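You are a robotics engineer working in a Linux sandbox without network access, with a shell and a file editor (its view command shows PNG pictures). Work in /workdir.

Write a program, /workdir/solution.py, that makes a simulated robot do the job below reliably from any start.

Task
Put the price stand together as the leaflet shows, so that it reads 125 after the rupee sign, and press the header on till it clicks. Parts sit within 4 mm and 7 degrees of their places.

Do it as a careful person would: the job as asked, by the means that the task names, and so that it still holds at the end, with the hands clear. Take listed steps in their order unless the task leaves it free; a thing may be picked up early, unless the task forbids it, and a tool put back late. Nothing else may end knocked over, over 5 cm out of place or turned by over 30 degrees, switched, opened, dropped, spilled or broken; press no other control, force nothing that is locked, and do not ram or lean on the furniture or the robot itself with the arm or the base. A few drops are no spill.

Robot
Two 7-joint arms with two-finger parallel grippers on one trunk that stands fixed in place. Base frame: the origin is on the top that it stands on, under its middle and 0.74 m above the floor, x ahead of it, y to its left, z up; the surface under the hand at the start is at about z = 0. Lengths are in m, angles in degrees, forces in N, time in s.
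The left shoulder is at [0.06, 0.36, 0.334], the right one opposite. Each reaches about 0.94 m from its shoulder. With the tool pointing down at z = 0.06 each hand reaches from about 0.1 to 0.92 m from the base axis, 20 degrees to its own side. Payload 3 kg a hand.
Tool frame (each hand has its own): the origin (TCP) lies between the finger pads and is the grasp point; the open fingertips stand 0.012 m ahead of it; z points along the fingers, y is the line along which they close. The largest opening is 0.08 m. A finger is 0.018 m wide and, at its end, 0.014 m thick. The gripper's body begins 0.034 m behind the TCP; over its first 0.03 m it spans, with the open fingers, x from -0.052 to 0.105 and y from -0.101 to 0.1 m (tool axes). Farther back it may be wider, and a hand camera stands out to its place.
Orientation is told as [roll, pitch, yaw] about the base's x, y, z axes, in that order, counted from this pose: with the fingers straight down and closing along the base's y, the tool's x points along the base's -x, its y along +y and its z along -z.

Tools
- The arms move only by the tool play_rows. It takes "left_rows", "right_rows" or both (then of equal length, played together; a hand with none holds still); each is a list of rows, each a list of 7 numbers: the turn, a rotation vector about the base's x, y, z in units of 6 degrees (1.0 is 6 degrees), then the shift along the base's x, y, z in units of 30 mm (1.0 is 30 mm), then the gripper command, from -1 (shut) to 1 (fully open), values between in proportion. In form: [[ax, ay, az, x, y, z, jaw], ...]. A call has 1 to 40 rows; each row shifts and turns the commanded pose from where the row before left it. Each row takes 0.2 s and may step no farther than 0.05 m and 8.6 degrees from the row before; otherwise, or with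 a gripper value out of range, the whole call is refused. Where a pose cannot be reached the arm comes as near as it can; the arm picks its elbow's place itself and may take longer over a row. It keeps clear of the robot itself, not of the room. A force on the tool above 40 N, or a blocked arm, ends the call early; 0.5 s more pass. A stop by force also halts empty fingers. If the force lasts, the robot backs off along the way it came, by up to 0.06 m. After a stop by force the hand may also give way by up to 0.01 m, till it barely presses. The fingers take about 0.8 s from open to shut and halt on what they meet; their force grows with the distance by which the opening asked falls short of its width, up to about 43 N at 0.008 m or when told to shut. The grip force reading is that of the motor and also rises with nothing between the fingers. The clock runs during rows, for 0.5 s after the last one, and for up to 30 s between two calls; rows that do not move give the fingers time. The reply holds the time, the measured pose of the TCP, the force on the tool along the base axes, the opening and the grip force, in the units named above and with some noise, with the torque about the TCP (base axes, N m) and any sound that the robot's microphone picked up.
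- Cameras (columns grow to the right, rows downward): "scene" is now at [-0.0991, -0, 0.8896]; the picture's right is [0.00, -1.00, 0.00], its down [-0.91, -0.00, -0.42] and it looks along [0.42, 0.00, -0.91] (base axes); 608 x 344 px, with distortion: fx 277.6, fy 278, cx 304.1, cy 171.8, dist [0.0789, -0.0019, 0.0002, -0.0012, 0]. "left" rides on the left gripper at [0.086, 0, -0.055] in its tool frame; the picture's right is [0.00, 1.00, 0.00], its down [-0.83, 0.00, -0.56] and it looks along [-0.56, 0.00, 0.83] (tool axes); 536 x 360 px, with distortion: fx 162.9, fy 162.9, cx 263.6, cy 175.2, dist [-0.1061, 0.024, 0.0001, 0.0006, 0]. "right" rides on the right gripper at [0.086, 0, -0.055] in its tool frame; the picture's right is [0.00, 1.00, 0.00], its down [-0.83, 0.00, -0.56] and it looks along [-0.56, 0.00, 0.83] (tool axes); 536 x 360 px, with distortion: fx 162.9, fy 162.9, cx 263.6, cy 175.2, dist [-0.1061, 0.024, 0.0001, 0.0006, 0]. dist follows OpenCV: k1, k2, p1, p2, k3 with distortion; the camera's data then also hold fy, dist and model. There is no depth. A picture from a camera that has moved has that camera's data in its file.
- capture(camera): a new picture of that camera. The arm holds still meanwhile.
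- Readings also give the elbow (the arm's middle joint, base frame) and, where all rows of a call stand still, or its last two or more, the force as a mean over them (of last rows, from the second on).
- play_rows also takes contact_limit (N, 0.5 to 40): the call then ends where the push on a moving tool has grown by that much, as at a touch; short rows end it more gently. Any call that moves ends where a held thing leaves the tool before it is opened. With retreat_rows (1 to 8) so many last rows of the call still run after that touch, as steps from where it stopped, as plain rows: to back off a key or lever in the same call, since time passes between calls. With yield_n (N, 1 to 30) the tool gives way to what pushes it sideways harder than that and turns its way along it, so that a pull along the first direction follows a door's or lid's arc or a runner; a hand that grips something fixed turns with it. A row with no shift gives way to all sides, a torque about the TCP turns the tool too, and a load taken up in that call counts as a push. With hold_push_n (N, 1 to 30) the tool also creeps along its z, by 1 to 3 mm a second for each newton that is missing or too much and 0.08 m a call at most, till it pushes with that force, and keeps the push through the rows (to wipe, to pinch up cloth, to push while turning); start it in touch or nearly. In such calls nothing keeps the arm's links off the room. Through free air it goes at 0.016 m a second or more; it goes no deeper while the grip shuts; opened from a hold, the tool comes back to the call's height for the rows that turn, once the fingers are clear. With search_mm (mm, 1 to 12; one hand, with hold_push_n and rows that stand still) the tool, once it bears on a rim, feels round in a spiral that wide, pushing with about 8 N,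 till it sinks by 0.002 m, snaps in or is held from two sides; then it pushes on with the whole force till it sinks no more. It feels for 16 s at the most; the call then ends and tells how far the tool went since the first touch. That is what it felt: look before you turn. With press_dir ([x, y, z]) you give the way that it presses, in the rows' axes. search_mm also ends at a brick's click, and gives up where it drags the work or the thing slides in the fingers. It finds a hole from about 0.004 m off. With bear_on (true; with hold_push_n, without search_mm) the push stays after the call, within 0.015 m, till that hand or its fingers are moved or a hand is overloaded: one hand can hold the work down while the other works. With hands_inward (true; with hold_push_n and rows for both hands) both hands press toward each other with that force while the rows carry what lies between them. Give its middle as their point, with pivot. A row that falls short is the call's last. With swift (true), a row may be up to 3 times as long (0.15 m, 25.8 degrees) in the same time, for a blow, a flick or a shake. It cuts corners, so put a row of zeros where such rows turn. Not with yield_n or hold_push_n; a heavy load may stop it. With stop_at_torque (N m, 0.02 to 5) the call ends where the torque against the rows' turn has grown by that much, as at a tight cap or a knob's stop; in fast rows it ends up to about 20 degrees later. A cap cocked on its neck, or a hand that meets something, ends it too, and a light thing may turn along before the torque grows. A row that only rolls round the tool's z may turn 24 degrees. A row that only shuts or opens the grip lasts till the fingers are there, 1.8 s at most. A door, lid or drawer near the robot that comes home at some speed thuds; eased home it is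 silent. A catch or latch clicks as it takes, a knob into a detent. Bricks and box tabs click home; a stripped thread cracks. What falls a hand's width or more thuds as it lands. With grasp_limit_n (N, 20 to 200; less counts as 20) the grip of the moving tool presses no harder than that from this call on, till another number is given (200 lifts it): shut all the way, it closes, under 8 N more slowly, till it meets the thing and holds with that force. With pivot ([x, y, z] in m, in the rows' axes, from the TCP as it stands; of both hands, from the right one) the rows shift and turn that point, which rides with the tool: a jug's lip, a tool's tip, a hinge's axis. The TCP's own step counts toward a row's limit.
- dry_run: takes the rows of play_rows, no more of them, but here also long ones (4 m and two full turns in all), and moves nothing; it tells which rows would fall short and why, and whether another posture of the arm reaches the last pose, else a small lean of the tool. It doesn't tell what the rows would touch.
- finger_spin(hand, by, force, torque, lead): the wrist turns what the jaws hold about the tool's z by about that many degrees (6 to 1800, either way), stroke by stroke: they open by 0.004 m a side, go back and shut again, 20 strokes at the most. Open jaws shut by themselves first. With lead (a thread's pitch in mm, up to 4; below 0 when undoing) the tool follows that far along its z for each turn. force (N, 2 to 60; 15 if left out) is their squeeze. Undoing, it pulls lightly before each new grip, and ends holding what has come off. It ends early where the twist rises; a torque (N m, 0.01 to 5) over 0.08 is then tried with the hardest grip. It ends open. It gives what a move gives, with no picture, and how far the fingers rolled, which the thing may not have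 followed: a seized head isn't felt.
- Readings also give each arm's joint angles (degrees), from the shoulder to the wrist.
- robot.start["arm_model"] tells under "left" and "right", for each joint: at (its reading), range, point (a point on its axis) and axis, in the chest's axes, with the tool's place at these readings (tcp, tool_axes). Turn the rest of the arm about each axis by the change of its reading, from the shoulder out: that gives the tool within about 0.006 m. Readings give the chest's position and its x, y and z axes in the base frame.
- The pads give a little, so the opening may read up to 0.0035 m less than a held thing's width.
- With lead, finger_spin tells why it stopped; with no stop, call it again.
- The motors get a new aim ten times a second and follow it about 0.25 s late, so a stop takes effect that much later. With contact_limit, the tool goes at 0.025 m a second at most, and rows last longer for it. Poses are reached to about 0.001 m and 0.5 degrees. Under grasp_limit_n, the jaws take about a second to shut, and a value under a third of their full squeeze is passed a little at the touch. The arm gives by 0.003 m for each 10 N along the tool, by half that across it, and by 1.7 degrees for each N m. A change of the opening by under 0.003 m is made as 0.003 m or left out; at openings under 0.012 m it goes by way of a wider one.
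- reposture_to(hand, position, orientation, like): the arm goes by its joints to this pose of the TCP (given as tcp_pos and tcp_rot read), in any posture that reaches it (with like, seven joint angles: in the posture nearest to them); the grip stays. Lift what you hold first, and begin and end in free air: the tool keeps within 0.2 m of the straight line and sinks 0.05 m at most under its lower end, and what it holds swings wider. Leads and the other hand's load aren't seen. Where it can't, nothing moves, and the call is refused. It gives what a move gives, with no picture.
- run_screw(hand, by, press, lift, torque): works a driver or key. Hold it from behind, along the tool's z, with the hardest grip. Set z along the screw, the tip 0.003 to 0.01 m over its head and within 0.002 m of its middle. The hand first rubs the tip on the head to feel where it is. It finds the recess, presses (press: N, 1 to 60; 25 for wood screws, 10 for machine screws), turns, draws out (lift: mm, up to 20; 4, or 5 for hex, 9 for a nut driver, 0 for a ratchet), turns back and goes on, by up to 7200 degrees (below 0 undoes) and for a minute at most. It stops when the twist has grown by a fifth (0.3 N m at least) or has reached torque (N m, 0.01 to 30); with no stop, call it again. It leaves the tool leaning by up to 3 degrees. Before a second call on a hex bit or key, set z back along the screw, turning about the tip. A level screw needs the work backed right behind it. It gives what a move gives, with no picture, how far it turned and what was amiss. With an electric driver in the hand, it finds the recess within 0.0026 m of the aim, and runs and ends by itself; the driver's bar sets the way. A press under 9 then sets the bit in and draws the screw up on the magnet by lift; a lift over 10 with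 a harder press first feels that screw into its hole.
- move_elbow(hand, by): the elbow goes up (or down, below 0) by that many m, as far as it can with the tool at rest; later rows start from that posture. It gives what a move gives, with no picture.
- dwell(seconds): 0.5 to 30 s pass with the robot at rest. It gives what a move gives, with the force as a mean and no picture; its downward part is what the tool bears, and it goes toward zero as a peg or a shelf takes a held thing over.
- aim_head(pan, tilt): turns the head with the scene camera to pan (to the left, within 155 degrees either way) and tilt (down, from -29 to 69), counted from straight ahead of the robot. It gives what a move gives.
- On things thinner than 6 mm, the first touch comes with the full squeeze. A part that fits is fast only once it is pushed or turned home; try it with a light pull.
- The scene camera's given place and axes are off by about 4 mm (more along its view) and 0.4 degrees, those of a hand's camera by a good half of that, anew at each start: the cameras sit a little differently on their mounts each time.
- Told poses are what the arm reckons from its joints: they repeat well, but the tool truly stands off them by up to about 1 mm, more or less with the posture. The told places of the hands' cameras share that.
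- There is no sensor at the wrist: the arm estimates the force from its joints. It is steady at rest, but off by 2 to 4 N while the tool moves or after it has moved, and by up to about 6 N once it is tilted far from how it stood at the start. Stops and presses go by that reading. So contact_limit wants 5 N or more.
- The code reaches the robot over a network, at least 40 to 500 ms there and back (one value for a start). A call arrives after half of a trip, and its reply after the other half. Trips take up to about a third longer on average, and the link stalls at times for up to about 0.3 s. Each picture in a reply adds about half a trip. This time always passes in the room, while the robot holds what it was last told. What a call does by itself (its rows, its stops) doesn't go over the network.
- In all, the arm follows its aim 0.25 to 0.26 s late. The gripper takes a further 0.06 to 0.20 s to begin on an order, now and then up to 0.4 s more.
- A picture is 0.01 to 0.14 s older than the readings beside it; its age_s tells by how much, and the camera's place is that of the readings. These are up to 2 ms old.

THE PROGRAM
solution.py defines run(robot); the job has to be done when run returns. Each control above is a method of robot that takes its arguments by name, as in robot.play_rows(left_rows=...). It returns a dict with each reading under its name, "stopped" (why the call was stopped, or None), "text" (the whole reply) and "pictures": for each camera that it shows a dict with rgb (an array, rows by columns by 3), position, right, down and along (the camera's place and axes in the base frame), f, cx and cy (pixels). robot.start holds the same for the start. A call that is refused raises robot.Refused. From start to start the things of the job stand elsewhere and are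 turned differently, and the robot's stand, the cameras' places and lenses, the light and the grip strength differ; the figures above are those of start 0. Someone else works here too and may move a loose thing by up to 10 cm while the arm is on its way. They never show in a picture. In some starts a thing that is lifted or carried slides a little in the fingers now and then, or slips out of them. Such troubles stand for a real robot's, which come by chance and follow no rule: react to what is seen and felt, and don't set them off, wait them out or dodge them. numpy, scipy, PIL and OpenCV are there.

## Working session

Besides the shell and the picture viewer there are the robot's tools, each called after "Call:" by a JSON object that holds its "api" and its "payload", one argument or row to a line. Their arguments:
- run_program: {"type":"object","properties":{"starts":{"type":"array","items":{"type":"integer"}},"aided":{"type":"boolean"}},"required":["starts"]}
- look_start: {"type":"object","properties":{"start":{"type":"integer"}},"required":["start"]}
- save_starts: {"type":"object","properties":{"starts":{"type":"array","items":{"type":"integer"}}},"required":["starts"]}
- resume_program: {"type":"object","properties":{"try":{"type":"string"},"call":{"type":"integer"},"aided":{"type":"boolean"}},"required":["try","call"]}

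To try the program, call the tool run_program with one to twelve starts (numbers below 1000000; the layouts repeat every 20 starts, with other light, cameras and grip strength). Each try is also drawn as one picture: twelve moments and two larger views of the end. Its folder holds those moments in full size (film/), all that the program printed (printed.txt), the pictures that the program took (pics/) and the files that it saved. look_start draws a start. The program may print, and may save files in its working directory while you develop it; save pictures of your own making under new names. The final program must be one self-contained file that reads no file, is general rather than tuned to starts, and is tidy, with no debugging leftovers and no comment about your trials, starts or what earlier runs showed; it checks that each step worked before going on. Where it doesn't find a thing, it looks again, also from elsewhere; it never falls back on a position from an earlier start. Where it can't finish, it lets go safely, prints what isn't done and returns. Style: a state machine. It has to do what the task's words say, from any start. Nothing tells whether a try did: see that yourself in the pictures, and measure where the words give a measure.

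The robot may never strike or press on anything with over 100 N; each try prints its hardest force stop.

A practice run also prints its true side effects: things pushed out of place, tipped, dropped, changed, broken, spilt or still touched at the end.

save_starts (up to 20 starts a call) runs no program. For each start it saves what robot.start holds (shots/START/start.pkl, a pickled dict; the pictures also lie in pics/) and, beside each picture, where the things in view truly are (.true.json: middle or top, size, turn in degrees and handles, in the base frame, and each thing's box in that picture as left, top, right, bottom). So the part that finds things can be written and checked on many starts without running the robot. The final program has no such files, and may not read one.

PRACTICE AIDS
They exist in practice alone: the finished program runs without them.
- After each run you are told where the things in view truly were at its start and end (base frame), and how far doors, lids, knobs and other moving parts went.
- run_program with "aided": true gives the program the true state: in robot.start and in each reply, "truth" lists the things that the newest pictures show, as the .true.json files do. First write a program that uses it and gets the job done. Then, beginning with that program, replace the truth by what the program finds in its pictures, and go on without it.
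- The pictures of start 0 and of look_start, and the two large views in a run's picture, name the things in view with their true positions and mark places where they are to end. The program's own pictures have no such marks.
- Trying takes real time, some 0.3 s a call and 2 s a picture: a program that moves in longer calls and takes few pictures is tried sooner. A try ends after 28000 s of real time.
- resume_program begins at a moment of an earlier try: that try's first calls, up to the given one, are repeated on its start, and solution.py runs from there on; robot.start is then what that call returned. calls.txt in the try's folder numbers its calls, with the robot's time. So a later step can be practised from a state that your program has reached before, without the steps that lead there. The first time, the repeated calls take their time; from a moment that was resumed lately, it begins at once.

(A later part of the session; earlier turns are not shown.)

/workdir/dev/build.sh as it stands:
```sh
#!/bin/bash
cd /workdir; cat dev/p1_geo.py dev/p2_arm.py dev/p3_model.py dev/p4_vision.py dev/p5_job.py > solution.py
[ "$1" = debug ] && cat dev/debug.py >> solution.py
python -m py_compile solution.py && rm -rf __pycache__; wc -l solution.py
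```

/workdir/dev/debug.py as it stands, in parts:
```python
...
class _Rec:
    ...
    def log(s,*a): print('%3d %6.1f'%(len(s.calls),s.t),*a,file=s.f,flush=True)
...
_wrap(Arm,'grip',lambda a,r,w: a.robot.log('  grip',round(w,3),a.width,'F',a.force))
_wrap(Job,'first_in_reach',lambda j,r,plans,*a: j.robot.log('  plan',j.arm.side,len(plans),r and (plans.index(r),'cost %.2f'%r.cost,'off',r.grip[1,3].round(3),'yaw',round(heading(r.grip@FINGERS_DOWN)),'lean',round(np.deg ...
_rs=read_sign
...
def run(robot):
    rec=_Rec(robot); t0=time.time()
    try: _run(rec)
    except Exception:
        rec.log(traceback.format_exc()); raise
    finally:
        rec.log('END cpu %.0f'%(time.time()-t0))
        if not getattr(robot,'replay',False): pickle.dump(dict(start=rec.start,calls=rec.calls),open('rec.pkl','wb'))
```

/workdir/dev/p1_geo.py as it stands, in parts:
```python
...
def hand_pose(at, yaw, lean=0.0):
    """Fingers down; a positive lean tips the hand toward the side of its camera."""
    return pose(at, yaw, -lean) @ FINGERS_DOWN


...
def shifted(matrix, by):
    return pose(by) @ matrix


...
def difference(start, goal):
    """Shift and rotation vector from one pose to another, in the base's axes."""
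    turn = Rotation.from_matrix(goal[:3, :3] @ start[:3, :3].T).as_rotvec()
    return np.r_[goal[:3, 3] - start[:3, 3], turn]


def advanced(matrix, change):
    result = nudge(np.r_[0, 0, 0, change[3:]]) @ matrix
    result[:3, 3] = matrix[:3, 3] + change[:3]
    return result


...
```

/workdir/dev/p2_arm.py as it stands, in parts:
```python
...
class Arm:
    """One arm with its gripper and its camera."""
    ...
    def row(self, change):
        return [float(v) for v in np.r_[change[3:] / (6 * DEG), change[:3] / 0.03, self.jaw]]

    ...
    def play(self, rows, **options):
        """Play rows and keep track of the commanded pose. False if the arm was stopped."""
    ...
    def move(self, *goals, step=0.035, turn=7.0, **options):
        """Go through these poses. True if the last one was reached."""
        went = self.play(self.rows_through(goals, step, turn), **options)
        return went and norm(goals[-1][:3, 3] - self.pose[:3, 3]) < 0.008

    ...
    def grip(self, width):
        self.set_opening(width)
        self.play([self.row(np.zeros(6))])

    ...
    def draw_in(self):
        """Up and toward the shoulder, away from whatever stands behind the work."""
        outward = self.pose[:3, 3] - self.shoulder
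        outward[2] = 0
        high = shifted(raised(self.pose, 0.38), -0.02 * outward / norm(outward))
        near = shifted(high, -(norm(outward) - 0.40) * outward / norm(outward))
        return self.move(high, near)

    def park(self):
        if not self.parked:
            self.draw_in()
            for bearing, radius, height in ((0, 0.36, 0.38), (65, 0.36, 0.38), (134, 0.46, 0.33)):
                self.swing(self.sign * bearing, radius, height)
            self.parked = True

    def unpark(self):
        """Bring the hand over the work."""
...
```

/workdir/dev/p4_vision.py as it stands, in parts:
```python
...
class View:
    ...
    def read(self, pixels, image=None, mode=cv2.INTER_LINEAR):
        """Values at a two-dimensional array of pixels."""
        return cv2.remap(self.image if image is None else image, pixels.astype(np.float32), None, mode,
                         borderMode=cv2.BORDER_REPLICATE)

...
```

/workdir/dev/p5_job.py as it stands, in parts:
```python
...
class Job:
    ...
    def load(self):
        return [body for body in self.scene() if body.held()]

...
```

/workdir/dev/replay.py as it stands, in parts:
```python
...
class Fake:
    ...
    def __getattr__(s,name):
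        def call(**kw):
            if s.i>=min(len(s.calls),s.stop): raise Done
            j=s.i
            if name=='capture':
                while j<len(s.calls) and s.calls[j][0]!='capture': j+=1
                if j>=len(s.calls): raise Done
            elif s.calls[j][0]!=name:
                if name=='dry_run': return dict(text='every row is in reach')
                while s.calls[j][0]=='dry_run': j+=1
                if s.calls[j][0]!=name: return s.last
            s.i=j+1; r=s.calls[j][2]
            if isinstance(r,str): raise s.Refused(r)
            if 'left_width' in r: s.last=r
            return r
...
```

```bash
cd /workdir
wc runs/010_start21/log.txt; cut -c1-250 runs/010_start21/log.txt | head -110; cat runs/010_start21/printed.txt
```

```text
  502  9225 51810 runs/010_start21/log.txt
  0    0.0 BEGIN ['stem'] r  
  1    2.6    !! play_rows {}  right joints allow a turn about the tool's z of: [140.0, -290.0]
  2    4.6    !! play_rows {}  left joints allow a turn about the tool's z of: [270.0, -170.0]
  6   13.3 SURVEY ['stem'] r  
  7   15.2    !! play_rows {}  right joints allow a turn about the tool's z of: [80.0, -240.0]
  9   18.0    !! play_rows {}  right joints allow a turn about the tool's z of: [150.0, -180.0]
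 11   20.7    !! play_rows {}  right joints allow a turn about the tool's z of: [200.0, -120.0]
 12   20.7   track True 3 foot s0.97  T[-0.6  0.3 -0.1]/-0.1/t0 ; parts  s0.96  T[-1.   1.  -7.5]/0.3/t0 ; stem s0.77 [ 0.1 -0.2 -0.   0.   0.   0.1] T[-0.9  0.4 -0. ]/0.5/t0
 12   20.7 CHOOSE ['stem'] r  
 13   20.7   plan right 35 (0, 'cost 0.28', 'off', np.float64(0.0), 'yaw', 90, 'lean', 0, 90, 90)
 13   20.7 PICK ['stem'] r  
 14   25.6    !! play_rows {}  right joints allow a turn about the tool's z of: [10.0, -20.0]
 15   25.6   track True 1 parts  s0.92  T[-0.2  0.7 -7.4]/0.3/t0 ; stem s0.53 [ 0.1  0.2 -0.   0.1  0.1  0.2] T[-0.   0.4  0. ]/0.5/t0
 16   27.7    !! play_rows {}  right joints allow a turn about the tool's z of: [130.0, -120.0]
 18   29.1    !! play_rows {}  right joints allow a turn about the tool's z of: [230.0, -120.0]
 19   29.1   track True 2 parts  s0.96  T[-0.5 -0.2 -7.2]/0.1/t0 ; stem s0.62 [ 0.   0.1 -0.1  0.1  0.3  0.1] T[-0.2 -0.2  0.3]/0.2/t0
 20   30.8    !! play_rows {}  right joints allow a turn about the tool's z of: [230.0, -120.0]
 20   30.8   grip 0.04 0.0399 F [0.6 1.8 0. ]
 21   33.0    !! play_rows {'contact_limit': 8}  right joints allow a turn about the tool's z of: [170.0, -120.0]
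 22   33.9    !! play_rows {}  right joints allow a turn about the tool's z of: [170.0, -120.0]
 23   34.8    !! play_rows {}  right joints allow a turn about the tool's z of: [170.0, -120.0]
 24   35.6    !! play_rows {}  right joints allow a turn about the tool's z of: [170.0, -120.0]
 24   35.6   settle [ 0.22  0.02  0.    0.43 -0.13 -0.23] F [-0.2 -0.7 -0.9]
 25   36.7    !! play_rows {}  right joints allow a turn about the tool's z of: [170.0, -120.0]
 25   36.7   grip 0 0.0199 F [-0.2 -0.7 -0.9]
 26   38.4    !! play_rows {}  right joints allow a turn about the tool's z of: [230.0, -120.0]
 26   38.4 CARRY ['stem'] r  h=20.0 F=[-1.  -1.2 -2.3] w=19.9 
 27   40.3    !! play_rows {}  right joints allow a turn about the tool's z of: [30.0, -20.0]
 28   43.0    !! play_rows {}  right joints allow a turn about the tool's z of: [220.0, -130.0]
 29   43.0   track True 1 foot s0.92  T[ 0.2  0.4 -0.2]/-0.3/t0 ; stem s0.89 [-0.3 -0.   0.3 -0.7  0.2 -0. ] T[-0.5  0.1  0.9]/-0.2/t1
 29   43.0 ALIGN ['stem'] r  h=215.6 F=[ 0.  -0.8 -0.5] w=19.9 
 30   45.0    !! play_rows {}  right joints allow a turn about the tool's z of: [190.0, -170.0]
 31   45.0   track True 1 foot s0.95  T[-1.1  1.9 -0.6]/-0.3/t0 ; stem s0.91 [-0.1 -0.2  0.3 -0.8  0.1 -0. ] T[0.1 0.1 1.1]/-0.1/t0
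 32   46.5    !! play_rows {}  right joints allow a turn about the tool's z of: [180.0, -180.0]
 33   46.5   track True 2 foot s0.98  T[-0.5  1.4 -0.1]/-0.4/t0 ; stem s0.91 [-0.1  0.   0.2 -1.   0.1 -0. ] T[0.3 0.4 0.4]/-0.2/t0
 34   47.9    !! play_rows {}  right joints allow a turn about the tool's z of: [190.0, -180.0]
 35   47.9   track True 3 foot s0.98  T[-0.5  1.3 -0.1]/-0.4/t0 ; stem s0.89 [-0.1  0.1  0.1 -1.1 -0.  -0. ] T[-0.1  1.2  0.4]/-0.2/t1
 35   47.9 INSERT ['stem'] r  h=42.1 F=[-2.2 -0.6 -1.5] w=19.9 ('mount', array([-3.16,  0.23,  4.53, -0.08,  0.11,  0.3 ]))
 36   49.3    !! play_rows {}  right joints allow a turn about the tool's z of: [190.0, -180.0]
 37   50.2    !! play_rows {}  right joints allow a turn about the tool's z of: [190.0, -180.0]
 37   50.2   settle [-0.2  -0.49 -0.43  0.09 -0.06  0.04] F [-0.2 -1.2 -0.5]
 38   51.1    !! play_rows {}  right joints allow a turn about the tool's z of: [190.0, -180.0]
 39   52.0    !! play_rows {}  right joints allow a turn about the tool's z of: [190.0, -180.0]
 40   52.9    !! play_rows {}  right joints allow a turn about the tool's z of: [190.0, -180.0]
 41   53.8    !! play_rows {}  right joints allow a turn about the tool's z of: [190.0, -180.0]
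 42   54.7    !! play_rows {}  right joints allow a turn about the tool's z of: [190.0, -180.0]
 42   54.7   settle [-0.2  -0.39 -0.53  0.09 -0.06  0.14] F [-1.3 -0.8 -2.1]
 43   56.9    !! play_rows {'contact_limit': 6} STOP right joints allow a turn about the tool's z of: [190.0, -180.0] | stopped in row 7 (right hand): the force on the tool changed by as much as was asked; the commanded pose now lies on the row's lin
 44   57.8    !! play_rows {}  right joints allow a turn about the tool's z of: [190.0, -180.0]
 44   57.8 ALIGN ['stem'] r  h=44.3 F=[-0.9  1.2 -2.5] w=19.9 
 45   58.9    !! play_rows {}  right joints allow a turn about the tool's z of: [190.0, -170.0]
 46   58.9   track True 1 foot s0.95  T[-1.3  2.1 -0.6]/-0.3/t0 ; stem s0.91 [ 0.  -0.3  0.3 -0.7  0.  -0. ] T[0.2 0.4 0.2]/-0.2/t1
 47   60.4    !! play_rows {}  right joints allow a turn about the tool's z of: [190.0, -180.0]
 48   60.4   track True 2 foot s0.98  T[-0.6  1.5 -0.1]/-0.4/t0 ; stem s0.91 [-0.  -0.   0.2 -0.9  0.  -0. ] T[0.1 0.  1.1]/-0.3/t0
 49   61.7    !! play_rows {}  right joints allow a turn about the tool's z of: [190.0, -180.0]
 50   61.7   track True 3 foot s0.99  T[-0.5  1.6 -0. ]/-0.4/t0 ; stem s0.93 [-0.   0.1  0.1 -1.  -0.1 -0. ] T[0.  0.7 0.2]/-0.3/t0
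 50   61.7 INSERT ['stem'] r  h=41.8 F=[-2.3 -1.2 -1.3] w=19.9 ('mount', array([-3.13,  0.14,  4.58, -0.13,  0.08,  0.3 ]))
 51   63.2    !! play_rows {}  right joints allow a turn about the tool's z of: [190.0, -180.0]
 52   64.1    !! play_rows {}  right joints allow a turn about the tool's z of: [190.0, -180.0]
 52   64.1   settle [ 0.83  0.17  0.06  0.09 -0.1   0.07] F [-2.6 -0.3 -0.5]
 53   65.0    !! play_rows {}  right joints allow a turn about the tool's z of: [190.0, -180.0]
 54   66.0    !! play_rows {}  right joints allow a turn about the tool's z of: [190.0, -180.0]
 55   66.8    !! play_rows {}  right joints allow a turn about the tool's z of: [190.0, -180.0]
 55   66.8   settle [ 0.13  0.28  0.06  0.09 -0.1   0.07] F [-3.  -0.4  0.1]
 56   69.0    !! play_rows {'contact_limit': 6} STOP right joints allow a turn about the tool's z of: [190.0, -180.0] | stopped in row 8 (right hand): the force on the tool changed by as much as was asked; the commanded pose now lies on the row's lin
 57   69.9    !! play_rows {}  right joints allow a turn about the tool's z of: [190.0, -180.0]
 57   69.9 ALIGN ['stem'] r  h=43.6 F=[-0.7 -3.  -1.4] w=19.9 
 58   71.0    !! play_rows {}  right joints allow a turn about the tool's z of: [190.0, -180.0]
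 59   71.0   track True 1 foot s0.95  T[-1.2  2.  -0.6]/-0.4/t0 ; stem s0.91 [ 0.  -0.3  0.3 -0.7 -0.1  0. ] T[-0.   0.2  0.5]/-0.3/t1
 60   72.5    !! play_rows {}  right joints allow a turn about the tool's z of: [190.0, -180.0]
 61   72.5   track True 2 foot s0.98  T[-0.6  1.4 -0.4]/-0.4/t0 ; stem s0.89 [-0.  -0.   0.2 -0.9 -0.1 -0. ] T[-0.2  1.1  1.2]/-0.3/t1
 62   73.8    !! play_rows {}  right joints allow a turn about the tool's z of: [190.0, -180.0]
 63   73.8   track True 3 foot s0.98  T[-0.5  1.4 -0.3]/-0.4/t0 ; stem s0.92 [-0.   0.1  0.2 -1.  -0.1 -0. ] T[-0.2  0.8  0.8]/-0.3/t1
 63   73.8 INSERT ['stem'] r  h=42.6 F=[-2.  -0.2 -0.5] w=19.9 ('mount', array([-3.13,  0.18,  4.6 , -0.13,  0.08,  0.29]))
 64   75.2    !! play_rows {}  right joints allow a turn about the tool's z of: [190.0, -180.0]
 65   76.2    !! play_rows {}  right joints allow a turn about the tool's z of: [190.0, -180.0]
 65   76.2   settle [-0.25 -0.32 -0.64 -0.03  0.34  0.08] F [-2.2  0.  -2.2]
 66   77.1    !! play_rows {}  right joints allow a turn about the tool's z of: [190.0, -180.0]
 67   78.0    !! play_rows {}  right joints allow a turn about the tool's z of: [190.0, -180.0]
 68   78.9    !! play_rows {}  right joints allow a turn about the tool's z of: [190.0, -180.0]
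 69   79.8    !! play_rows {}  right joints allow a turn about the tool's z of: [190.0, -180.0]
 70   80.6    !! play_rows {}  right joints allow a turn about the tool's z of: [190.0, -180.0]
 70   80.6   settle [-0.15  0.18  0.26 -0.04  0.19  0.18] F [-2.  -1.8 -1.3]
 71   82.6    !! play_rows {'contact_limit': 6} STOP right joints allow a turn about the tool's z of: [190.0, -180.0] | stopped in row 7 (right hand): the force on the tool changed by as much as was asked; the commanded pose now lies on the row's lin
 72   83.5    !! play_rows {}  right joints allow a turn about the tool's z of: [190.0, -180.0]
 72   83.5 ALIGN ['stem'] r  h=44.6 F=[ 0.9  1.2 -2. ] w=19.9 
 73   84.6    !! play_rows {}  right joints allow a turn about the tool's z of: [190.0, -180.0]
 74   84.6   track True 1 foot s0.95  T[-0.9  2.2 -0.4]/-0.2/t0 ; stem s0.92 [ 0.  -0.2  0.3 -0.9 -0.1  0. ] T[0.3 0.2 0.1]/0.5/t0
 75   86.0    !! play_rows {}  right joints allow a turn about the tool's z of: [180.0, -180.0]
 76   86.0   track True 2 foot s0.98  T[-0.5  1.6 -0.2]/-0.3/t0 ; stem s0.88 [-0.   0.   0.2 -1.  -0.1  0. ] T[0.1 0.8 0.9]/0.5/t0
 77   87.4    !! play_rows {}  right joints allow a turn about the tool's z of: [190.0, -180.0]
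 78   87.4   track True 3 foot s0.99  T[-0.5  1.4 -0.2]/-0.3/t0 ; stem s0.91 [-0.   0.1  0.1 -1.1 -0.2  0. ] T[-0.8  1.1 -0.3]/0.5/t0
 78   87.4 INSERT ['stem'] r  h=41.5 F=[-0.5  0.7 -1.2] w=19.9 ('mount', array([-3.19,  0.19,  4.64, -0.13,  0.12,  0.27]))
 79   88.8    !! play_rows {}  right joints allow a turn about the tool's z of: [190.0, -180.0]
 80   89.8    !! play_rows {}  right joints allow a turn about the tool's z of: [190.0, -180.0]
 80   89.8   settle [-0.35  0.07  0.18  0.14  0.07 -0.19] F [-3.   0.1  0.9]
 81   90.7    !! play_rows {}  right joints allow a turn about the tool's z of: [190.0, -180.0]
 82   91.5    !! play_rows {}  right joints allow a turn about the tool's z of: [190.0, -180.0]
 83   92.4    !! play_rows {}  right joints allow a turn about the tool's z of: [190.0, -180.0]
 84   93.3    !! play_rows {}  right joints allow a turn about the tool's z of: [190.0, -180.0]
 85   94.2    !! play_rows {}  right joints allow a turn about the tool's z of: [190.0, -180.0]
 85   94.2   settle [-0.45 -0.03  0.38 -0.14 -0.06 -0.09] F [-2.2  0.7 -1.6]
 86   98.2    !! play_rows {'contact_limit': 6} STOP right joints allow a turn about the tool's z of: [230.0, -180.0] | stopped in row 17 (right hand): the force on the tool changed by as much as was asked; the commanded pose now lies on the row's li
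 86   98.2 PRESS ['stem'] r  h=9.5 F=[-0.3 -0.4 -2.1] w=19.9 
 87  102.1    !! play_rows {'contact_limit': 25} STOP right joints allow a turn about the tool's z of: [230.0, -180.0] | stopped in row 16 (right hand): the force on the tool changed by as much as was asked; the commanded pose now lies on the row's l
 87  102.1 RELEASE ['stem'] r  h=2.6 F=[ 0.  -1.1  0.4] w=19.9 
 88  103.2    !! play_rows {}  right joints allow a turn about the tool's z of: [230.0, -180.0]
 88  103.2   grip 0.036 0.0359 F [ 0.  -0.3 -0.7]
 89  104.8    !! play_rows {}  right joints allow a turn about the tool's z of: [190.0, -180.0]
 90  105.8    !! play_rows {}  right joints allow a turn about the tool's z of: [190.0, -170.0]
```

View /workdir/runs/010_start21/film.png

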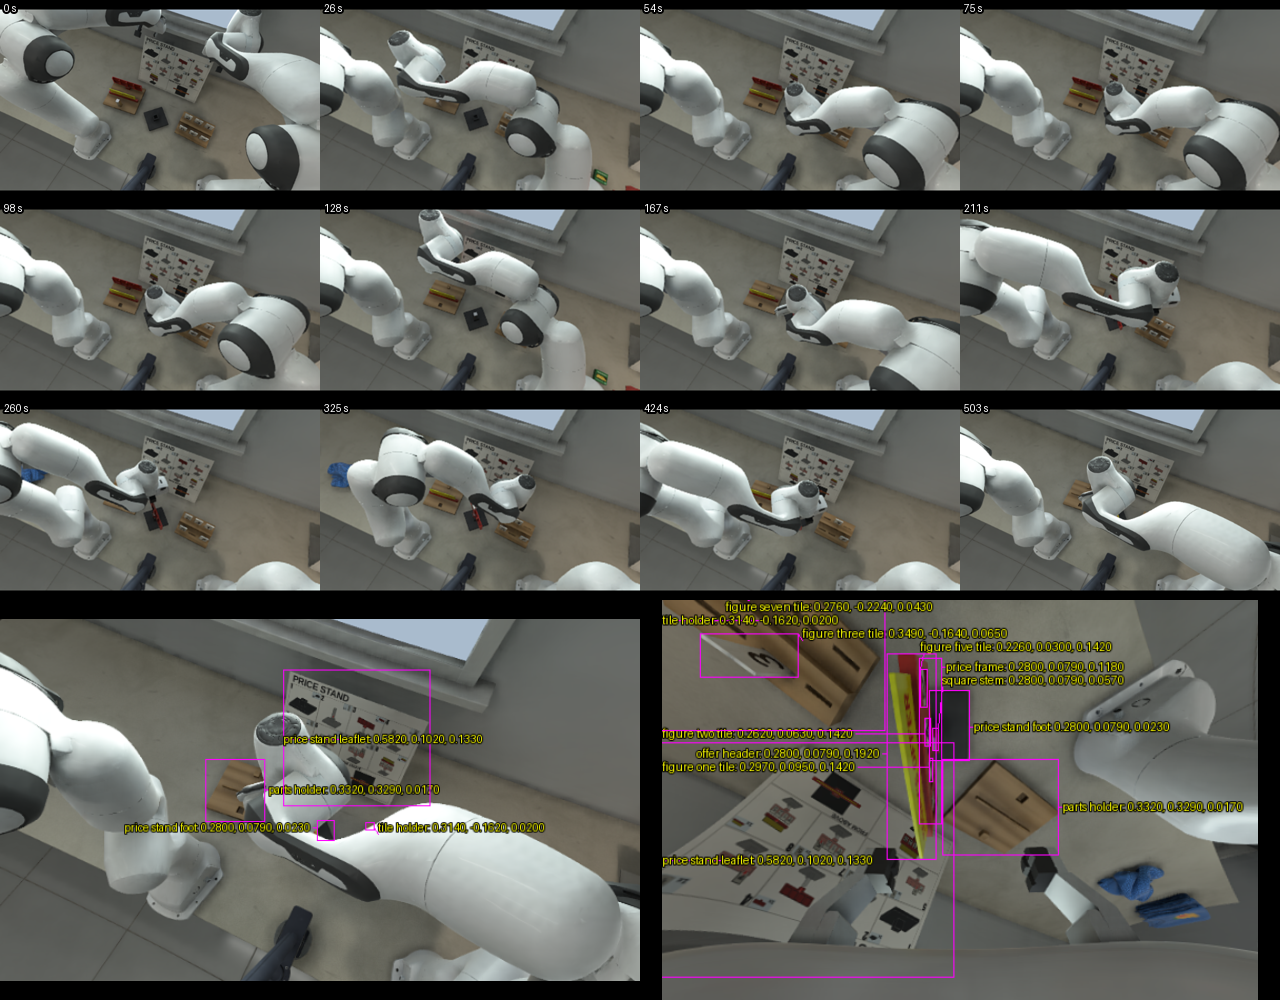

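```bash
cd /workdir; python - <<'E'
s=open('dev/debug.py').read()
s=s.replace("""if not _re.match(r'(t|left_[\\w ]+|right_[\\w ]+|chest [\\w]+|head pan, tilt|truth):',l)]""","""if not _re.match(r'(t|left_[\\w ]+|right_[\\w ]+|chest [\\w]+|head pan, tilt|truth):',l) and 'joints allow' not in l]
            extra=[l.replace('the force on the tool changed by as much as was asked','touch').split('; the commanded pose now lies')[0] for l in extra]""")
s=s.replace("r.grip[1,3].round(3)","round(float(r.grip[1,3]),3)")
open('dev/debug.py','w').write(s)
E
python dev/replay.py 010; python - <<'E'
import pickle
d=pickle.load(open('/workdir/runs/010_start21/rec.pkl','rb'))
print(d['calls'][42][2]['text'][-500:])
E
sed -n '/^ 87 /,$p' /tmp/log.txt | grep -v -E 'track True [12] |ALIGN|CHOOSE|grip 0.0' | cut -c1-235 | awk '/settle/{s=$0;next}{if(s&&/!!/)print s;s="";print}'
```

```text
Traceback (most recent call last):
  File "/workdir/dev/replay.py", line 29, in <module>
    at=[int(a) for a in sys.argv[2:]]; F=Fake(sys.argv[1],max(at)+1 if at else 1e9); ims=[]; os.chdir('/tmp')
                                         ~~~~^^^^^^^^^^^^^^^^^^^^^^^^^^^^^^^^^^^^^^
  File "/workdir/dev/replay.py", line 11, in __init__
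    d=pickle.load(open(glob.glob(f'/workdir/runs/*{run}*/rec.pkl')[-1],'rb')); s.start=d['start']; s.calls=d['calls']; s.i=0; s.stop=stop
                       ~~~~~~~~~~~~~~~~~~~~~~~~~~~~~~~~~~~~~~~~~~~^^^^
IndexError: list index out of range
Traceback (most recent call last):
  File "<stdin>", line 2, in <module>
FileNotFoundError: [Errno 2] No such file or directory: '/workdir/runs/010_start21/rec.pkl'
sed: can't read /tmp/log.txt: No such file or directory
```

```bash
cd /workdir; ls -la runs/010_start21 | head -20; ls runs/010_start21/pics | wc -l; du -sh runs/010_start21/pics; df -h /workdir | tail -1; tail -3 runs/010_start21/log.txt; grep -m1 -n STOP runs/010_start21/log.txt
sed -n '/^ 87 /,$p' runs/010_start21/log.txt | sed -E "s/(right|left) joints allow[^]]*\]//; s/the force on the tool changed by as much as was asked.*//" | grep -v -E 'track True [12] |ALIGN|CHOOSE|grip 0.0|play_rows \{\} *$' | cut -c1-235 | awk '/settle/{s=$0;next}{if(s&&/!!/)print s;s="";print}'
```

```text
total 1484
drwxr-xr-x  4 agent agent    4096 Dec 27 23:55 .
drwxr-xr-x 19 agent agent    4096 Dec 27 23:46 ..
-rw-r--r--  1 agent agent    8428 Jan  1  1970 calls.txt
drwxr-xr-x  2 agent agent    4096 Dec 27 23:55 film
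-rw-r--r--  1 agent agent 1364826 Jan  1  1970 film.png
-rw-r--r--  1 agent agent   51810 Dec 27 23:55 log.txt
drwxr-xr-x  2 agent agent   12288 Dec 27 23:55 pics
-rw-r--r--  1 agent agent       0 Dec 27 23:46 printed.txt
-rw-r--r--  1 agent agent   54912 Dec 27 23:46 solution.py
190
25M	runs/010_start21/pics
/dev/vda        252G  1.7G   80G   2% /
398  501.2 FINISH [] r  
399  503.0    !! play_rows {}  right joints allow a turn about the tool's z of: [90.0, -230.0]
399  503.0 END cpu 524
48: 43   56.9    !! play_rows {'contact_limit': 6} STOP right joints allow a turn about the tool's z of: [190.0, -180.0] | stopped in row 7 (right hand): the force on the tool changed by as much as was asked; the commanded pose now lies on the row's line, as far along as the tool got
 87  102.1    !! play_rows {'contact_limit': 25} STOP  | stopped in row 16 (right hand): 
 87  102.1 RELEASE ['stem'] r  h=2.6 F=[ 0.  -1.1  0.4] w=19.9 
 93  107.5 NEXT_PART ['stem'] r  
 95  109.9   plan right 6 (0, 'cost 1.13', 'off', np.float64(0.0), 'yaw', 90, 'lean', -8, 0, 0)
 95  109.9 PICK ['frame'] r  
103  120.2    !! play_rows {'contact_limit': 8}  
108  126.0 CARRY ['frame'] r  h=-33.5 F=[-0.3 -0.5 -3.1] w=14.1 
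117  136.2   track True 3 foot s0.97  T[ 0.3  0.9 -0.4]/-0.4/t0 ; frame s0.87 [ 0.  -0.3  0.3  0.2  0.  -0.1] T[ 0.5 -0.3  0.3]/0.0/t1 ; stem s0.82 [ 0.2  0.1  0.4 -0.4 -0.2  0.4] T[ 0.7  1.2 -2.5]/0.1/t0
117  136.2 INSERT ['frame'] r  h=29.1 F=[-0.4  0.6 -2.8] w=14.1 ('mount', array([-3.08,  0.39,  5.06, -0.13,  0.1 ,  0.25]))
124  143.4   settle [ 0.83 -0.2  -0.27  0.17 -0.08  0.31] F [ 0.   0.  -1.8]
125  144.9    !! play_rows {'contact_limit': 6} STOP  | stopped in row 4 (right hand): 
132  149.9   track True 3 foot s0.97  T[ 0.5  1.1 -0.4]/-0.4/t0 ; frame s0.88 [ 0.  -0.2  0.3  0.2 -0.1 -0.1] T[0.2 0.9 0.6]/0.3/t1 ; stem s0.82 [-0.1  0.2  0.5 -0.3 -0.1 -0.2] T[ 0.7  1.5 -2.4]/-0.6/t0
132  149.9 INSERT ['frame'] r  h=29.3 F=[-2.   0.3 -0.4] w=14.1 ('mount', array([-3.04,  0.44,  5.17, -0.14,  0.08,  0.26]))
139  157.0   settle [ 0.39  0.85 -0.79 -0.43 -0.14  0.41] F [-2.2 -2.5 -0.4]
140  158.8    !! play_rows {'contact_limit': 6} STOP  | stopped in row 6 (right hand): 
147  163.8   track True 3 foot s0.97  T[ 0.5  1.2 -0.7]/-0.3/t0 ; frame s0.88 [ 0.  -0.1  0.3  0.2 -0.1 -0.1] T[-0.   0.7  0.6]/-0.1/t0 ; stem s0.85 [ 0.   0.3  0.5 -0.1  0.   0.4] T[ 0.9  1.4 -2.7]/0.1/t0
147  163.8 INSERT ['frame'] r  h=29.6 F=[-1.6  0.7 -3.3] w=14.1 ('mount', array([-3.06,  0.48,  5.23, -0.15,  0.1 ,  0.25]))
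154  170.8   settle [-0.54 -0.73 -0.35 -0.15  0.19  0.34] F [-1.1 -1.1 -2.2]
155  174.4    !! play_rows {'contact_limit': 6} STOP  | stopped in row 15 (right hand): 
155  174.4 PRESS ['frame'] r  h=3.9 F=[-0.3 -0.7  1.9] w=14.1 
156  177.6    !! play_rows {'contact_limit': 25} STOP  | stopped in row 13 (right hand): 
156  177.6 RELEASE ['frame'] r  h=3.6 F=[-0.8 -0.9  0.3] w=14.1 
162  183.3 NEXT_PART ['frame'] r  
162  183.3 SWAP_ARMS ['rupee'] r  
170  203.7 SURVEY ['rupee'] l  
176  210.8   track True 3 foot s0.87  T[-4.3  0.6  0.6]/-0.2/t0 ; tile h s0.80  T[-3.5 -0.4 -1.6]/0.4/t0 ; frame s0.61 [-0.1 -0.1  0.6  0.   0.1 -0.8] T[-3.4  1.2 -1. ]/0.4/t0
176  210.8 READ_TILES ['rupee'] l  
181  219.7   sign 5 [0.61 0.96]
181  219.7   sign rupee [0.5  0.94]
181  219.7   sign 7 [0.6  0.98]
181  219.7   sign 2 [0.6  0.97]
181  219.7   sign 3 [0.66 0.97]
181  219.7   sign 1 [0.49 0.98]
183  222.2   plan left 7 (0, 'cost 0.46', 'off', np.float64(0.0), 'yaw', -90, 'lean', 0, 0, 0)
183  222.2 PICK ['rupee'] l  
191  233.2    !! play_rows {'contact_limit': 8}  
196  238.7 CARRY ['rupee'] l  h=-73.0 F=[ 0.1 -0.9 -1.1] w=4.2 
205  248.4   track True 3 foot s0.97  T[-3.5 -0.2 -0.4]/-0.5/t0 ; rupee s0.96 [-0.1 -0.2  0.4  0.3 -0.   0. ] T[-0.3 -0.2  0.2]/-0.4/t1 ; frame s0.92 [-0.1  0.4  1.1  0.   0.2  0.3] T[-2.3  0.8 -0.9]/0.2/t0
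205  248.4 INSERT ['rupee'] l  h=57.6 F=[-0.8  0.2  0.9] w=4.2 ('mount', array([ 0.96, -1.28, -3.23, -0.21, -0.16,  0.33]))
210  253.8   settle [0.19 0.07 0.17 0.17 0.07 0.05] F [ 0.2 -0.5  1. ]
211  260.1    !! play_rows {'contact_limit': 6} STOP  | stopped in row 28 (left hand): 
211  260.1 PRESS ['rupee'] l  h=0.5 F=[ 0.7 -0.3  3.6] w=4.2 
211  260.1 RELEASE ['rupee'] l  h=0.5 F=[ 0.7 -0.3  3.6] w=4.2 
217  265.6 NEXT_PART ['rupee'] l  
219  267.6   plan left 18 (0, 'cost 0.39', 'off', np.float64(0.0), 'yaw', -90, 'lean', 0, 0, 0)
219  267.6 PICK ['1'] l  
227  278.5    !! play_rows {'contact_limit': 8}  
232  284.6 CARRY ['1'] l  h=-56.0 F=[ 0.  -0.3  0. ] w=4.2 
241  294.7   track True 3 foot s0.96  T[-2.2  0.7 -0.4]/-0.5/t0 ; 1 s0.95 [-0.  -0.2  0.4  0.3  0.   0. ] T[-0.5  0.9 -0.4]/0.4/t1 ; frame s0.90 [-0.2 -0.2  1.  -0.8  0.3  0.6] T[-1.3  0.6 -1.1]/-0.4/t1
241  294.7 INSERT ['1'] l  h=77.3 F=[-0.2  0.3  1.1] w=4.2 ('mount', array([ 0.91, -1.64, -3.09, -0.2 , -0.1 ,  0.31]))
248  302.0   settle [ 0.38  0.18 -0.16  0.15  0.25 -0.24] F [0.7 0.  2.2]
249  308.4    !! play_rows {'contact_limit': 6} STOP  | stopped in row 29 (left hand): 
249  308.4 PRESS ['1'] l  h=1.8 F=[0.4 0.3 1.7] w=4.2 
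250  311.6    !! play_rows {'contact_limit': 25} STOP  | stopped in row 12 (left hand): 
250  311.6 RELEASE ['1'] l  h=1.8 F=[ 1.5 -1.3  5.5] w=4.2 
256  317.9 NEXT_PART ['1'] l  
258  319.9   plan left 15 (0, 'cost 0.30', 'off', np.float64(0.0), 'yaw', -90, 'lean', 0, 0, 0)
258  319.9 PICK ['2'] l  
266  330.1    !! play_rows {'contact_limit': 8}  
271  335.9 CARRY ['2'] l  h=-54.5 F=[-0.1 -0.1 -0.1] w=4.2 
280  344.8   track True 3 foot s0.97  T[-1.4  1.2 -0.3]/-0.4/t0 ; 2 s0.96 [-0.  -0.4  0.2  0.4 -0.   0. ] T[ 0.   0.2 -0.2]/0.2/t1 ; frame s0.95 [-0.1 -0.2  1.2 -1.   0.1  0.2] T[-1.2  1.3 -0.8]/0.0/t2
280  344.8 INSERT ['2'] l  h=76.8 F=[-0.3  1.4  0.3] w=4.2 ('mount', array([ 0.87, -2.07, -3.18, -0.18, -0.08,  0.3 ]))
287  352.1   settle [-0.2   0.65 -0.15  0.13  0.11 -0.22] F [ 0.2 -1.5  1.7]
288  354.2    !! play_rows {'contact_limit': 6} STOP  | stopped in row 7 (left hand): 
295  359.2   track True 3 foot s0.97  T[-1.1  1.5 -0.3]/-0.4/t0 ; 2 s0.95 [-0.  -0.2  0.1  0.4  0.   0. ] T[ 0.4  0.8 -0.6]/-0.2/t2 ; frame s0.93 [-0.1 -0.3  1.2 -1.3  0.1 -0. ] T[-0.9  1.  -0.7]/-0.5/t2
295  359.2 INSERT ['2'] l  h=78.3 F=[0.3 0.4 1.2] w=4.2 ('mount', array([ 0.83, -2.26, -3.2 , -0.2 , -0.05,  0.28]))
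302  366.4   settle [-0.6  -0.33  0.7   0.1  -0.33  0.28] F [ 0.  -1.4  1. ]
303  373.0    !! play_rows {'contact_limit': 6} STOP  | stopped in row 29 (left hand): 
303  373.0 PRESS ['2'] l  h=0.2 F=[ 0.7 -0.2  3.3] w=4.2 
303  373.0 RELEASE ['2'] l  h=0.2 F=[ 0.7 -0.2  3.3] w=4.2 
309  378.9 NEXT_PART ['2'] l  
311  381.0   plan left 9 (0, 'cost 0.30', 'off', np.float64(0.0), 'yaw', -90, 'lean', 0, 0, 0)
311  381.0 PICK ['5'] l  
319  390.8    !! play_rows {'contact_limit': 8}  
324  396.5 CARRY ['5'] l  h=-76.1 F=[ 0.5 -0.1  1.1] w=4.4 
333  405.6   track True 3 foot s0.98  T[-1.4  1.6 -1.4]/-0.5/t0 ; 5 s0.96 [-0.1 -0.4  0.5  0.6 -0.8  0. ] T[ 0.2  0.9 -0.1]/-0.4/t2 ; frame s0.91 [-0.1 -0.3  1.4 -0.9  0.2 -0. ] T[-0.3  2.4 -1.5]/-0.5/t1
333  405.6 INSERT ['5'] l  h=78.5 F=[-1.2 -0.2  0.5] w=4.4 ('mount', array([ 0.81, -2.53, -3.53, -0.16, -0.13,  0.26]))
340  413.0   settle [ 0.19 -0.11 -0.31 -0.31  0.    0.12] F [ 0.4 -0.4  1.5]
341  419.7    !! play_rows {'contact_limit': 6} STOP  | stopped in row 29 (left hand): 
341  419.7 PRESS ['5'] l  h=0.3 F=[ 0.9 -0.4  2.9] w=4.4 
341  419.7 RELEASE ['5'] l  h=0.3 F=[ 0.9 -0.4  2.9] w=4.4 
347  425.6 NEXT_PART ['5'] l  
348  427.6 SWAP_ARMS ['header'] l  
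355  446.2 SURVEY ['header'] r  
361  453.7   track True 3 foot s0.96  T[-0.3  1.2  0.2]/-0.4/t0 ; parts  s0.96  T[ 0.   1.3 -7.9]/0.2/t0 ; header s0.94 [-0.2  0.  -0.   0.   0.   0.2] T[-0.1  1.3  0.1]/0.4/t0 ; frame s0.95 [-0.   0.   0.8  0.1  0.1 -0.6] T[-0.4  0.9 
362  453.7   plan right 11 (0, 'cost 0.41', 'off', np.float64(0.0), 'yaw', 90, 'lean', 0, 0, 0)
362  453.7 PICK ['header'] r  
370  464.7    !! play_rows {'contact_limit': 8}  
375  470.1 CARRY ['header'] r  h=-113.5 F=[-2.4 -1.  -2.7] w=4.0 
384  481.0   track True 3 foot s0.96  T[-0.2  0.2  0.5]/-0.3/t0 ; header s0.91 [-0.1 -0.5  0.1  0.1 -0.1 -0.1] T[-0.1  0.2 -0.4]/0.1/t1 ; frame s0.87 [-0.2  0.1  1.  -0.1  0.3 -0.8] T[ 0.1  0.5 -0.3]/0.1/t0
384  481.0 INSERT ['header'] r  h=27.9 F=[-3.2 -1.4 -2.8] w=4.0 ('mount', array([-3.13,  0.25,  5.47, -0.13,  0.08,  0.28]))
390  487.5   settle [ 0.01  0.2  -0.06 -0.09 -0.08  0.03] F [ 0.5 -1.2 -3.4]
391  492.0    !! play_rows {'contact_limit': 6} STOP  | stopped in row 19 (right hand): 
391  492.0 PRESS ['header'] r  h=1.8 F=[ 0.  -1.3 -0.4] w=4.0 
392  495.5    !! play_rows {'contact_limit': 25} STOP  | heard: snap | stopped in row 14 (right hand): 
392  495.5 RELEASE ['header'] r  h=0.6 F=[-0.5 -3.   3.5] w=4.0 
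398  501.2 NEXT_PART ['header'] r  
398  501.2 FINISH [] r  
399  503.0 END cpu 524
```

```bash
cd /workdir; python - <<'E'
s=open('dev/debug.py').read()
s=s.replace("""pickle.dump(dict(start=rec.start,calls=rec.calls),open('rec.pkl','wb'))""","""
            for c in rec.calls:
                if isinstance(c[2],dict):
                    for p in c[2].get('pictures',{}).values(): p['rgb']=int(p['rgb'].sum())
            pickle.dump(dict(start=rec.start,calls=rec.calls),open('rec.pkl','wb'))""")
open('dev/debug.py','w').write(s)
s=open('dev/replay.py').read()
s=s.replace("""        d=pickle.load(open(glob.glob(f'/workdir/runs/*{run}*/rec.pkl')[-1],'rb'));""","""        f=sorted(glob.glob(f'/workdir/runs/*{run}*/rec.pkl'))[-1]; s.pics=sorted(glob.glob(f[:-7]+'pics/*.png'),key=lambda n:int(os.path.basename(n).split('_')[0])); s.pics=[p for p in s.pics if not os.path.basename(p).startswith('000_')]
        d=pickle.load(open(f,'rb'));""")
s=s.replace("""            if 'left_width' in r""","""            if name=='capture':
                k=sum(c[0]=='capture' for c in s.calls[:j]); rgb=cv2.imread(s.pics[k])[...,::-1].copy(); cam,p=list(r['pictures'].items())[0]
                assert int(rgb.sum())==p['rgb'],(k,s.pics[k]); r=dict(r,pictures={cam:dict(p,rgb=rgb)})
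            if 'left_width' in r""")
open('dev/replay.py','w').write(s)
E
ls runs/010_start21/pics | head -5
cat > /tmp/exp.py <<'E'
np.set_printoptions(precision=2,suppress=True,linewidth=200)
U=np.array([1e3,1e3,1e3,57.3,57.3,57.3])
def run(robot):
    a,l=Arm(robot,'right'),Arm(robot,'left'); a.draw_in(); l.park(); a.unpark()
    G=hand_pose((0.28,0.06,0.2),47); a.move(G)
    def e(): return difference(a.aim,a.pose)*U
    def show(n,L): L=np.array(L); print(n); print(L.T[:6])
    L=[]
    for k in range(8): a.move(advanced(G,np.array([2,-2,8,1,1,1])/U)); a.move(G,step=0.002); L.append(e())
    show('diag',L); L=[]
    for k in range(8): a.move(shifted(G,(0,0,.008))); a.move(G,step=0.002); L.append(e())
    show('vert',L); L=[]
    for k in range(5): a.play([a.row(np.zeros(6))]*3); L.append(e())
    show('wait',L); L=[]
    for k in range(16): a.move(shifted(a.aim,(0.0003*(1 if k<8 else -1),0,0))); L.append(difference(G,a.pose)*U)
    show('xsteps',L); L=[]
    for k in range(14): a.move(shifted(a.aim,(0,0,-.001))); L.append(e())
    show('down1',L); L=[]
    for k in range(10): a.move(shifted(a.aim,(0,0,-.003)),step=0.001); L.append(e())
    show('down3',L); L=[]
    for k in range(10): a.move(shifted(a.aim,(0,0,-.003)),step=0.001,contact_limit=6); L.append(e())
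    show('down3 limit',L); L=[]
    for k in range(8): a.move(shifted(a.aim,(0,0,.008))); a.move(shifted(a.aim,(0,0,-.008)),step=0.008); L.append(e())
    show('vert fast',L)
E
cat dev/p1_geo.py dev/p2_arm.py /tmp/exp.py > solution.py
```

```text
000_left.json
000_left.png
000_right.json
000_right.png
000_scene.json
```

Call:
{"api": "run_program", "payload": {
  "starts": [21],
  "aided": true
}}

```text
start 21: the program ran to its end; ended at 136 s after 110 calls; force stops 0; side effects: none; picture: runs/011_start21/film.png
truly, at the start (base frame, m): price stand foot middle [0.28, 0.079, 0.023], turned 134.0 degrees; square stem middle [0.264, 0.323, 0.049], turned -85.0 degrees; price frame middle [0.396, 0.335, 0.057], turned -85.0 degrees; rupee sign tile middle [0.281, -0.16, 0.043], turned -93.0 degrees; figure one tile middle [0.347, -0.228, 0.065], turned -93.0 degrees; figure two tile middle [0.354, -0.1, 0.065], turned -93.0 degrees; figure five tile middle [0.284, -0.097, 0.043], turned -93.0 degrees; offer header middle [0.322, 0.328, 0.053], turned -85.0 degrees; price stand leaflet middle [0.582, 0.102, 0.133], turned -91.0 degrees; figure three tile middle [0.35, -0.164, 0.065], turned -93.0 degrees; tile holder middle [0.315, -0.162, 0.02], turned -93.0 degrees; figure seven tile middle [0.277, -0.224, 0.043], turned -93.0 degrees; parts holder middle [0.332, 0.329, 0.017], turned -85.0 degrees
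truly, at the end (base frame, m): price stand foot middle [0.28, 0.079, 0.023], turned 134.0 degrees; square stem middle [0.264, 0.323, 0.049], turned -85.0 degrees; price frame middle [0.396, 0.335, 0.057], turned -85.0 degrees; figure two tile middle [0.354, -0.1, 0.065], turned -93.0 degrees; figure five tile middle [0.284, -0.097, 0.043], turned -93.0 degrees; offer header middle [0.322, 0.328, 0.053], turned -85.0 degrees; figure three tile middle [0.35, -0.164, 0.065], turned -93.0 degrees; tile holder middle [0.315, -0.162, 0.02], turned -93.0 degrees; figure seven tile middle [0.277, -0.224, 0.043], turned -93.0 degrees; parts holder middle [0.332, 0.329, 0.017], turned -85.0 degrees; price stand leaflet middle [0.582, 0.102, 0.133], turned -91.0 degrees
 -0.07 -0.07 -0.07]
 [-0.2  -0.2  -0.2  -0.2  -0.2  -0.2  -0.2  -0.2 ]]
wait
[[ 0.   -0.1  -0.1  -0.1  -0.1 ]
 [ 0.    0.    0.    0.    0.  ]
 [-0.8  -0.8  -0.8  -0.8  -0.8 ]
 [ 0.07  0.07  0.07  0.07  0.07]
 [-0.07 -0.07 -0.07 -0.07 -0.07]
 [-0.2  -0.2  -0.2  -0.2  -0.2 ]]
xsteps
[[ 0.    0.    0.6   0.6   1.5   1.4   1.9   1.9   1.9   1.9   1.3   1.4   0.6   0.7   0.7  -0.4 ]
 [ 0.    0.   -0.3  -0.3   0.3   0.3  -1.   -0.9  -0.9  -0.9   0.1   0.   -0.2  -0.2  -0.2  -0.7 ]
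 [-0.8  -0.8  -0.8  -0.7  -0.8  -0.8  -0.7  -0.7  -0.7  -0.7  -0.9  -0.9  -0.8  -0.9  -0.8  -0.9 ]
 [ 0.07  0.07  0.07  0.07  0.07  0.07  0.07  0.07  0.07  0.07  0.07  0.07  0.07  0.07  0.07  0.07]
 [-0.07 -0.07 -0.07 -0.07 -0.07 -0.07 -0.07 -0.07 -0.07 -0.07 -0.07 -0.07 -0.07 -0.07 -0.07 -0.07]
 [-0.2  -0.2  -0.2  -0.2  -0.2  -0.2  -0.2  -0.2  -0.2  -0.2  -0.2  -0.2  -0.2  -0.2  -0.2  -0.2 ]]
down1
[[-0.3  -0.5  -0.2  -0.5  -0.4  -0.3  -0.3  -0.4  -0.3  -0.4  -0.4  -0.4  -0.3  -0.5 ]
 [-0.9  -0.8  -0.9  -0.7  -0.7  -0.8  -0.8  -0.8  -0.6  -0.7  -0.7  -0.6  -0.7  -0.9 ]
 [-1.2  -1.1  -1.1  -1.3  -1.3  -1.3  -0.2  -0.6  -0.6  -0.8  -0.7  -0.8  -0.9  -1.  ]
 [ 0.07  0.07  0.07  0.07  0.07  0.07  0.07  0.07  0.07  0.07  0.07  0.07  0.07  0.07]
 [-0.07 -0.07 -0.07 -0.07 -0.07 -0.07 -0.07 -0.07 -0.07 -0.07 -0.07 -0.07 -0.07 -0.07]
 [-0.2  -0.2  -0.2  -0.2  -0.2  -0.2  -0.2  -0.2  -0.2  -0.2  -0.2  -0.2  -0.2  -0.2 ]]
down3
[[-0.2  -0.2   0.   -0.3  -0.3  -0.1  -0.3  -0.2  -0.6  -0.4 ]
 [-0.6  -0.4  -0.2  -0.2   0.   -0.2  -0.1  -0.2  -0.2   0.1 ]
 [-1.   -1.3  -1.4  -1.4  -1.7  -1.8  -1.9  -2.   -2.5  -2.4 ]
 [ 0.07  0.07  0.07  0.07  0.07  0.07  0.07  0.07  0.07  0.07]
 [-0.07 -0.07 -0.07 -0.07 -0.07 -0.07 -0.07 -0.07 -0.07 -0.07]
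 [-0.2  -0.2  -0.2  -0.2  -0.2  -0.2  -0.2  -0.2  -0.2  -0.2 ]]
down3 limit
[[-0.1   0.1  -0.4   0.   -0.1  -0.2  -0.3  -0.1  -0.2  -0.1 ]
 [-0.2  -0.3   0.    0.    0.   -0.1  -0.1   0.    0.   -0.1 ]
 [-2.8  -3.   -3.4  -3.6  -3.5  -3.7  -3.8  -4.1  -4.4  -4.3 ]
 [ 0.07  0.07  0.07  0.07  0.07  0.07  0.07  0.07  0.07  0.07]
 [-0.07 -0.07 -0.07 -0.07 -0.07 -0.07 -0.07 -0.07 -0.07 -0.07]
 [-0.2  -0.2  -0.2  -0.2  -0.2  -0.2  -0.2  -0.2  -0.2  -0.2 ]]
vert fast
[[-0.2  -0.2  -0.3  -0.3  -0.4  -0.5  -0.4  -0.3 ]
 [ 0.1  -0.6  -0.3  -0.7  -0.5  -0.3  -0.2  -0.5 ]
 [-4.4  -4.8  -5.   -5.1  -5.1  -5.2  -5.1  -4.5 ]
 [ 0.07  0.07  0.07  0.07  0.07  0.07  0.07  0.07]
 [-0.07 -0.07 -0.07 -0.07 -0.07 -0.07 -0.07 -0.07]
 [-0.2  -0.2  -0.2  -0.2  -0.2  -0.2  -0.2  -0.2 ]]
```

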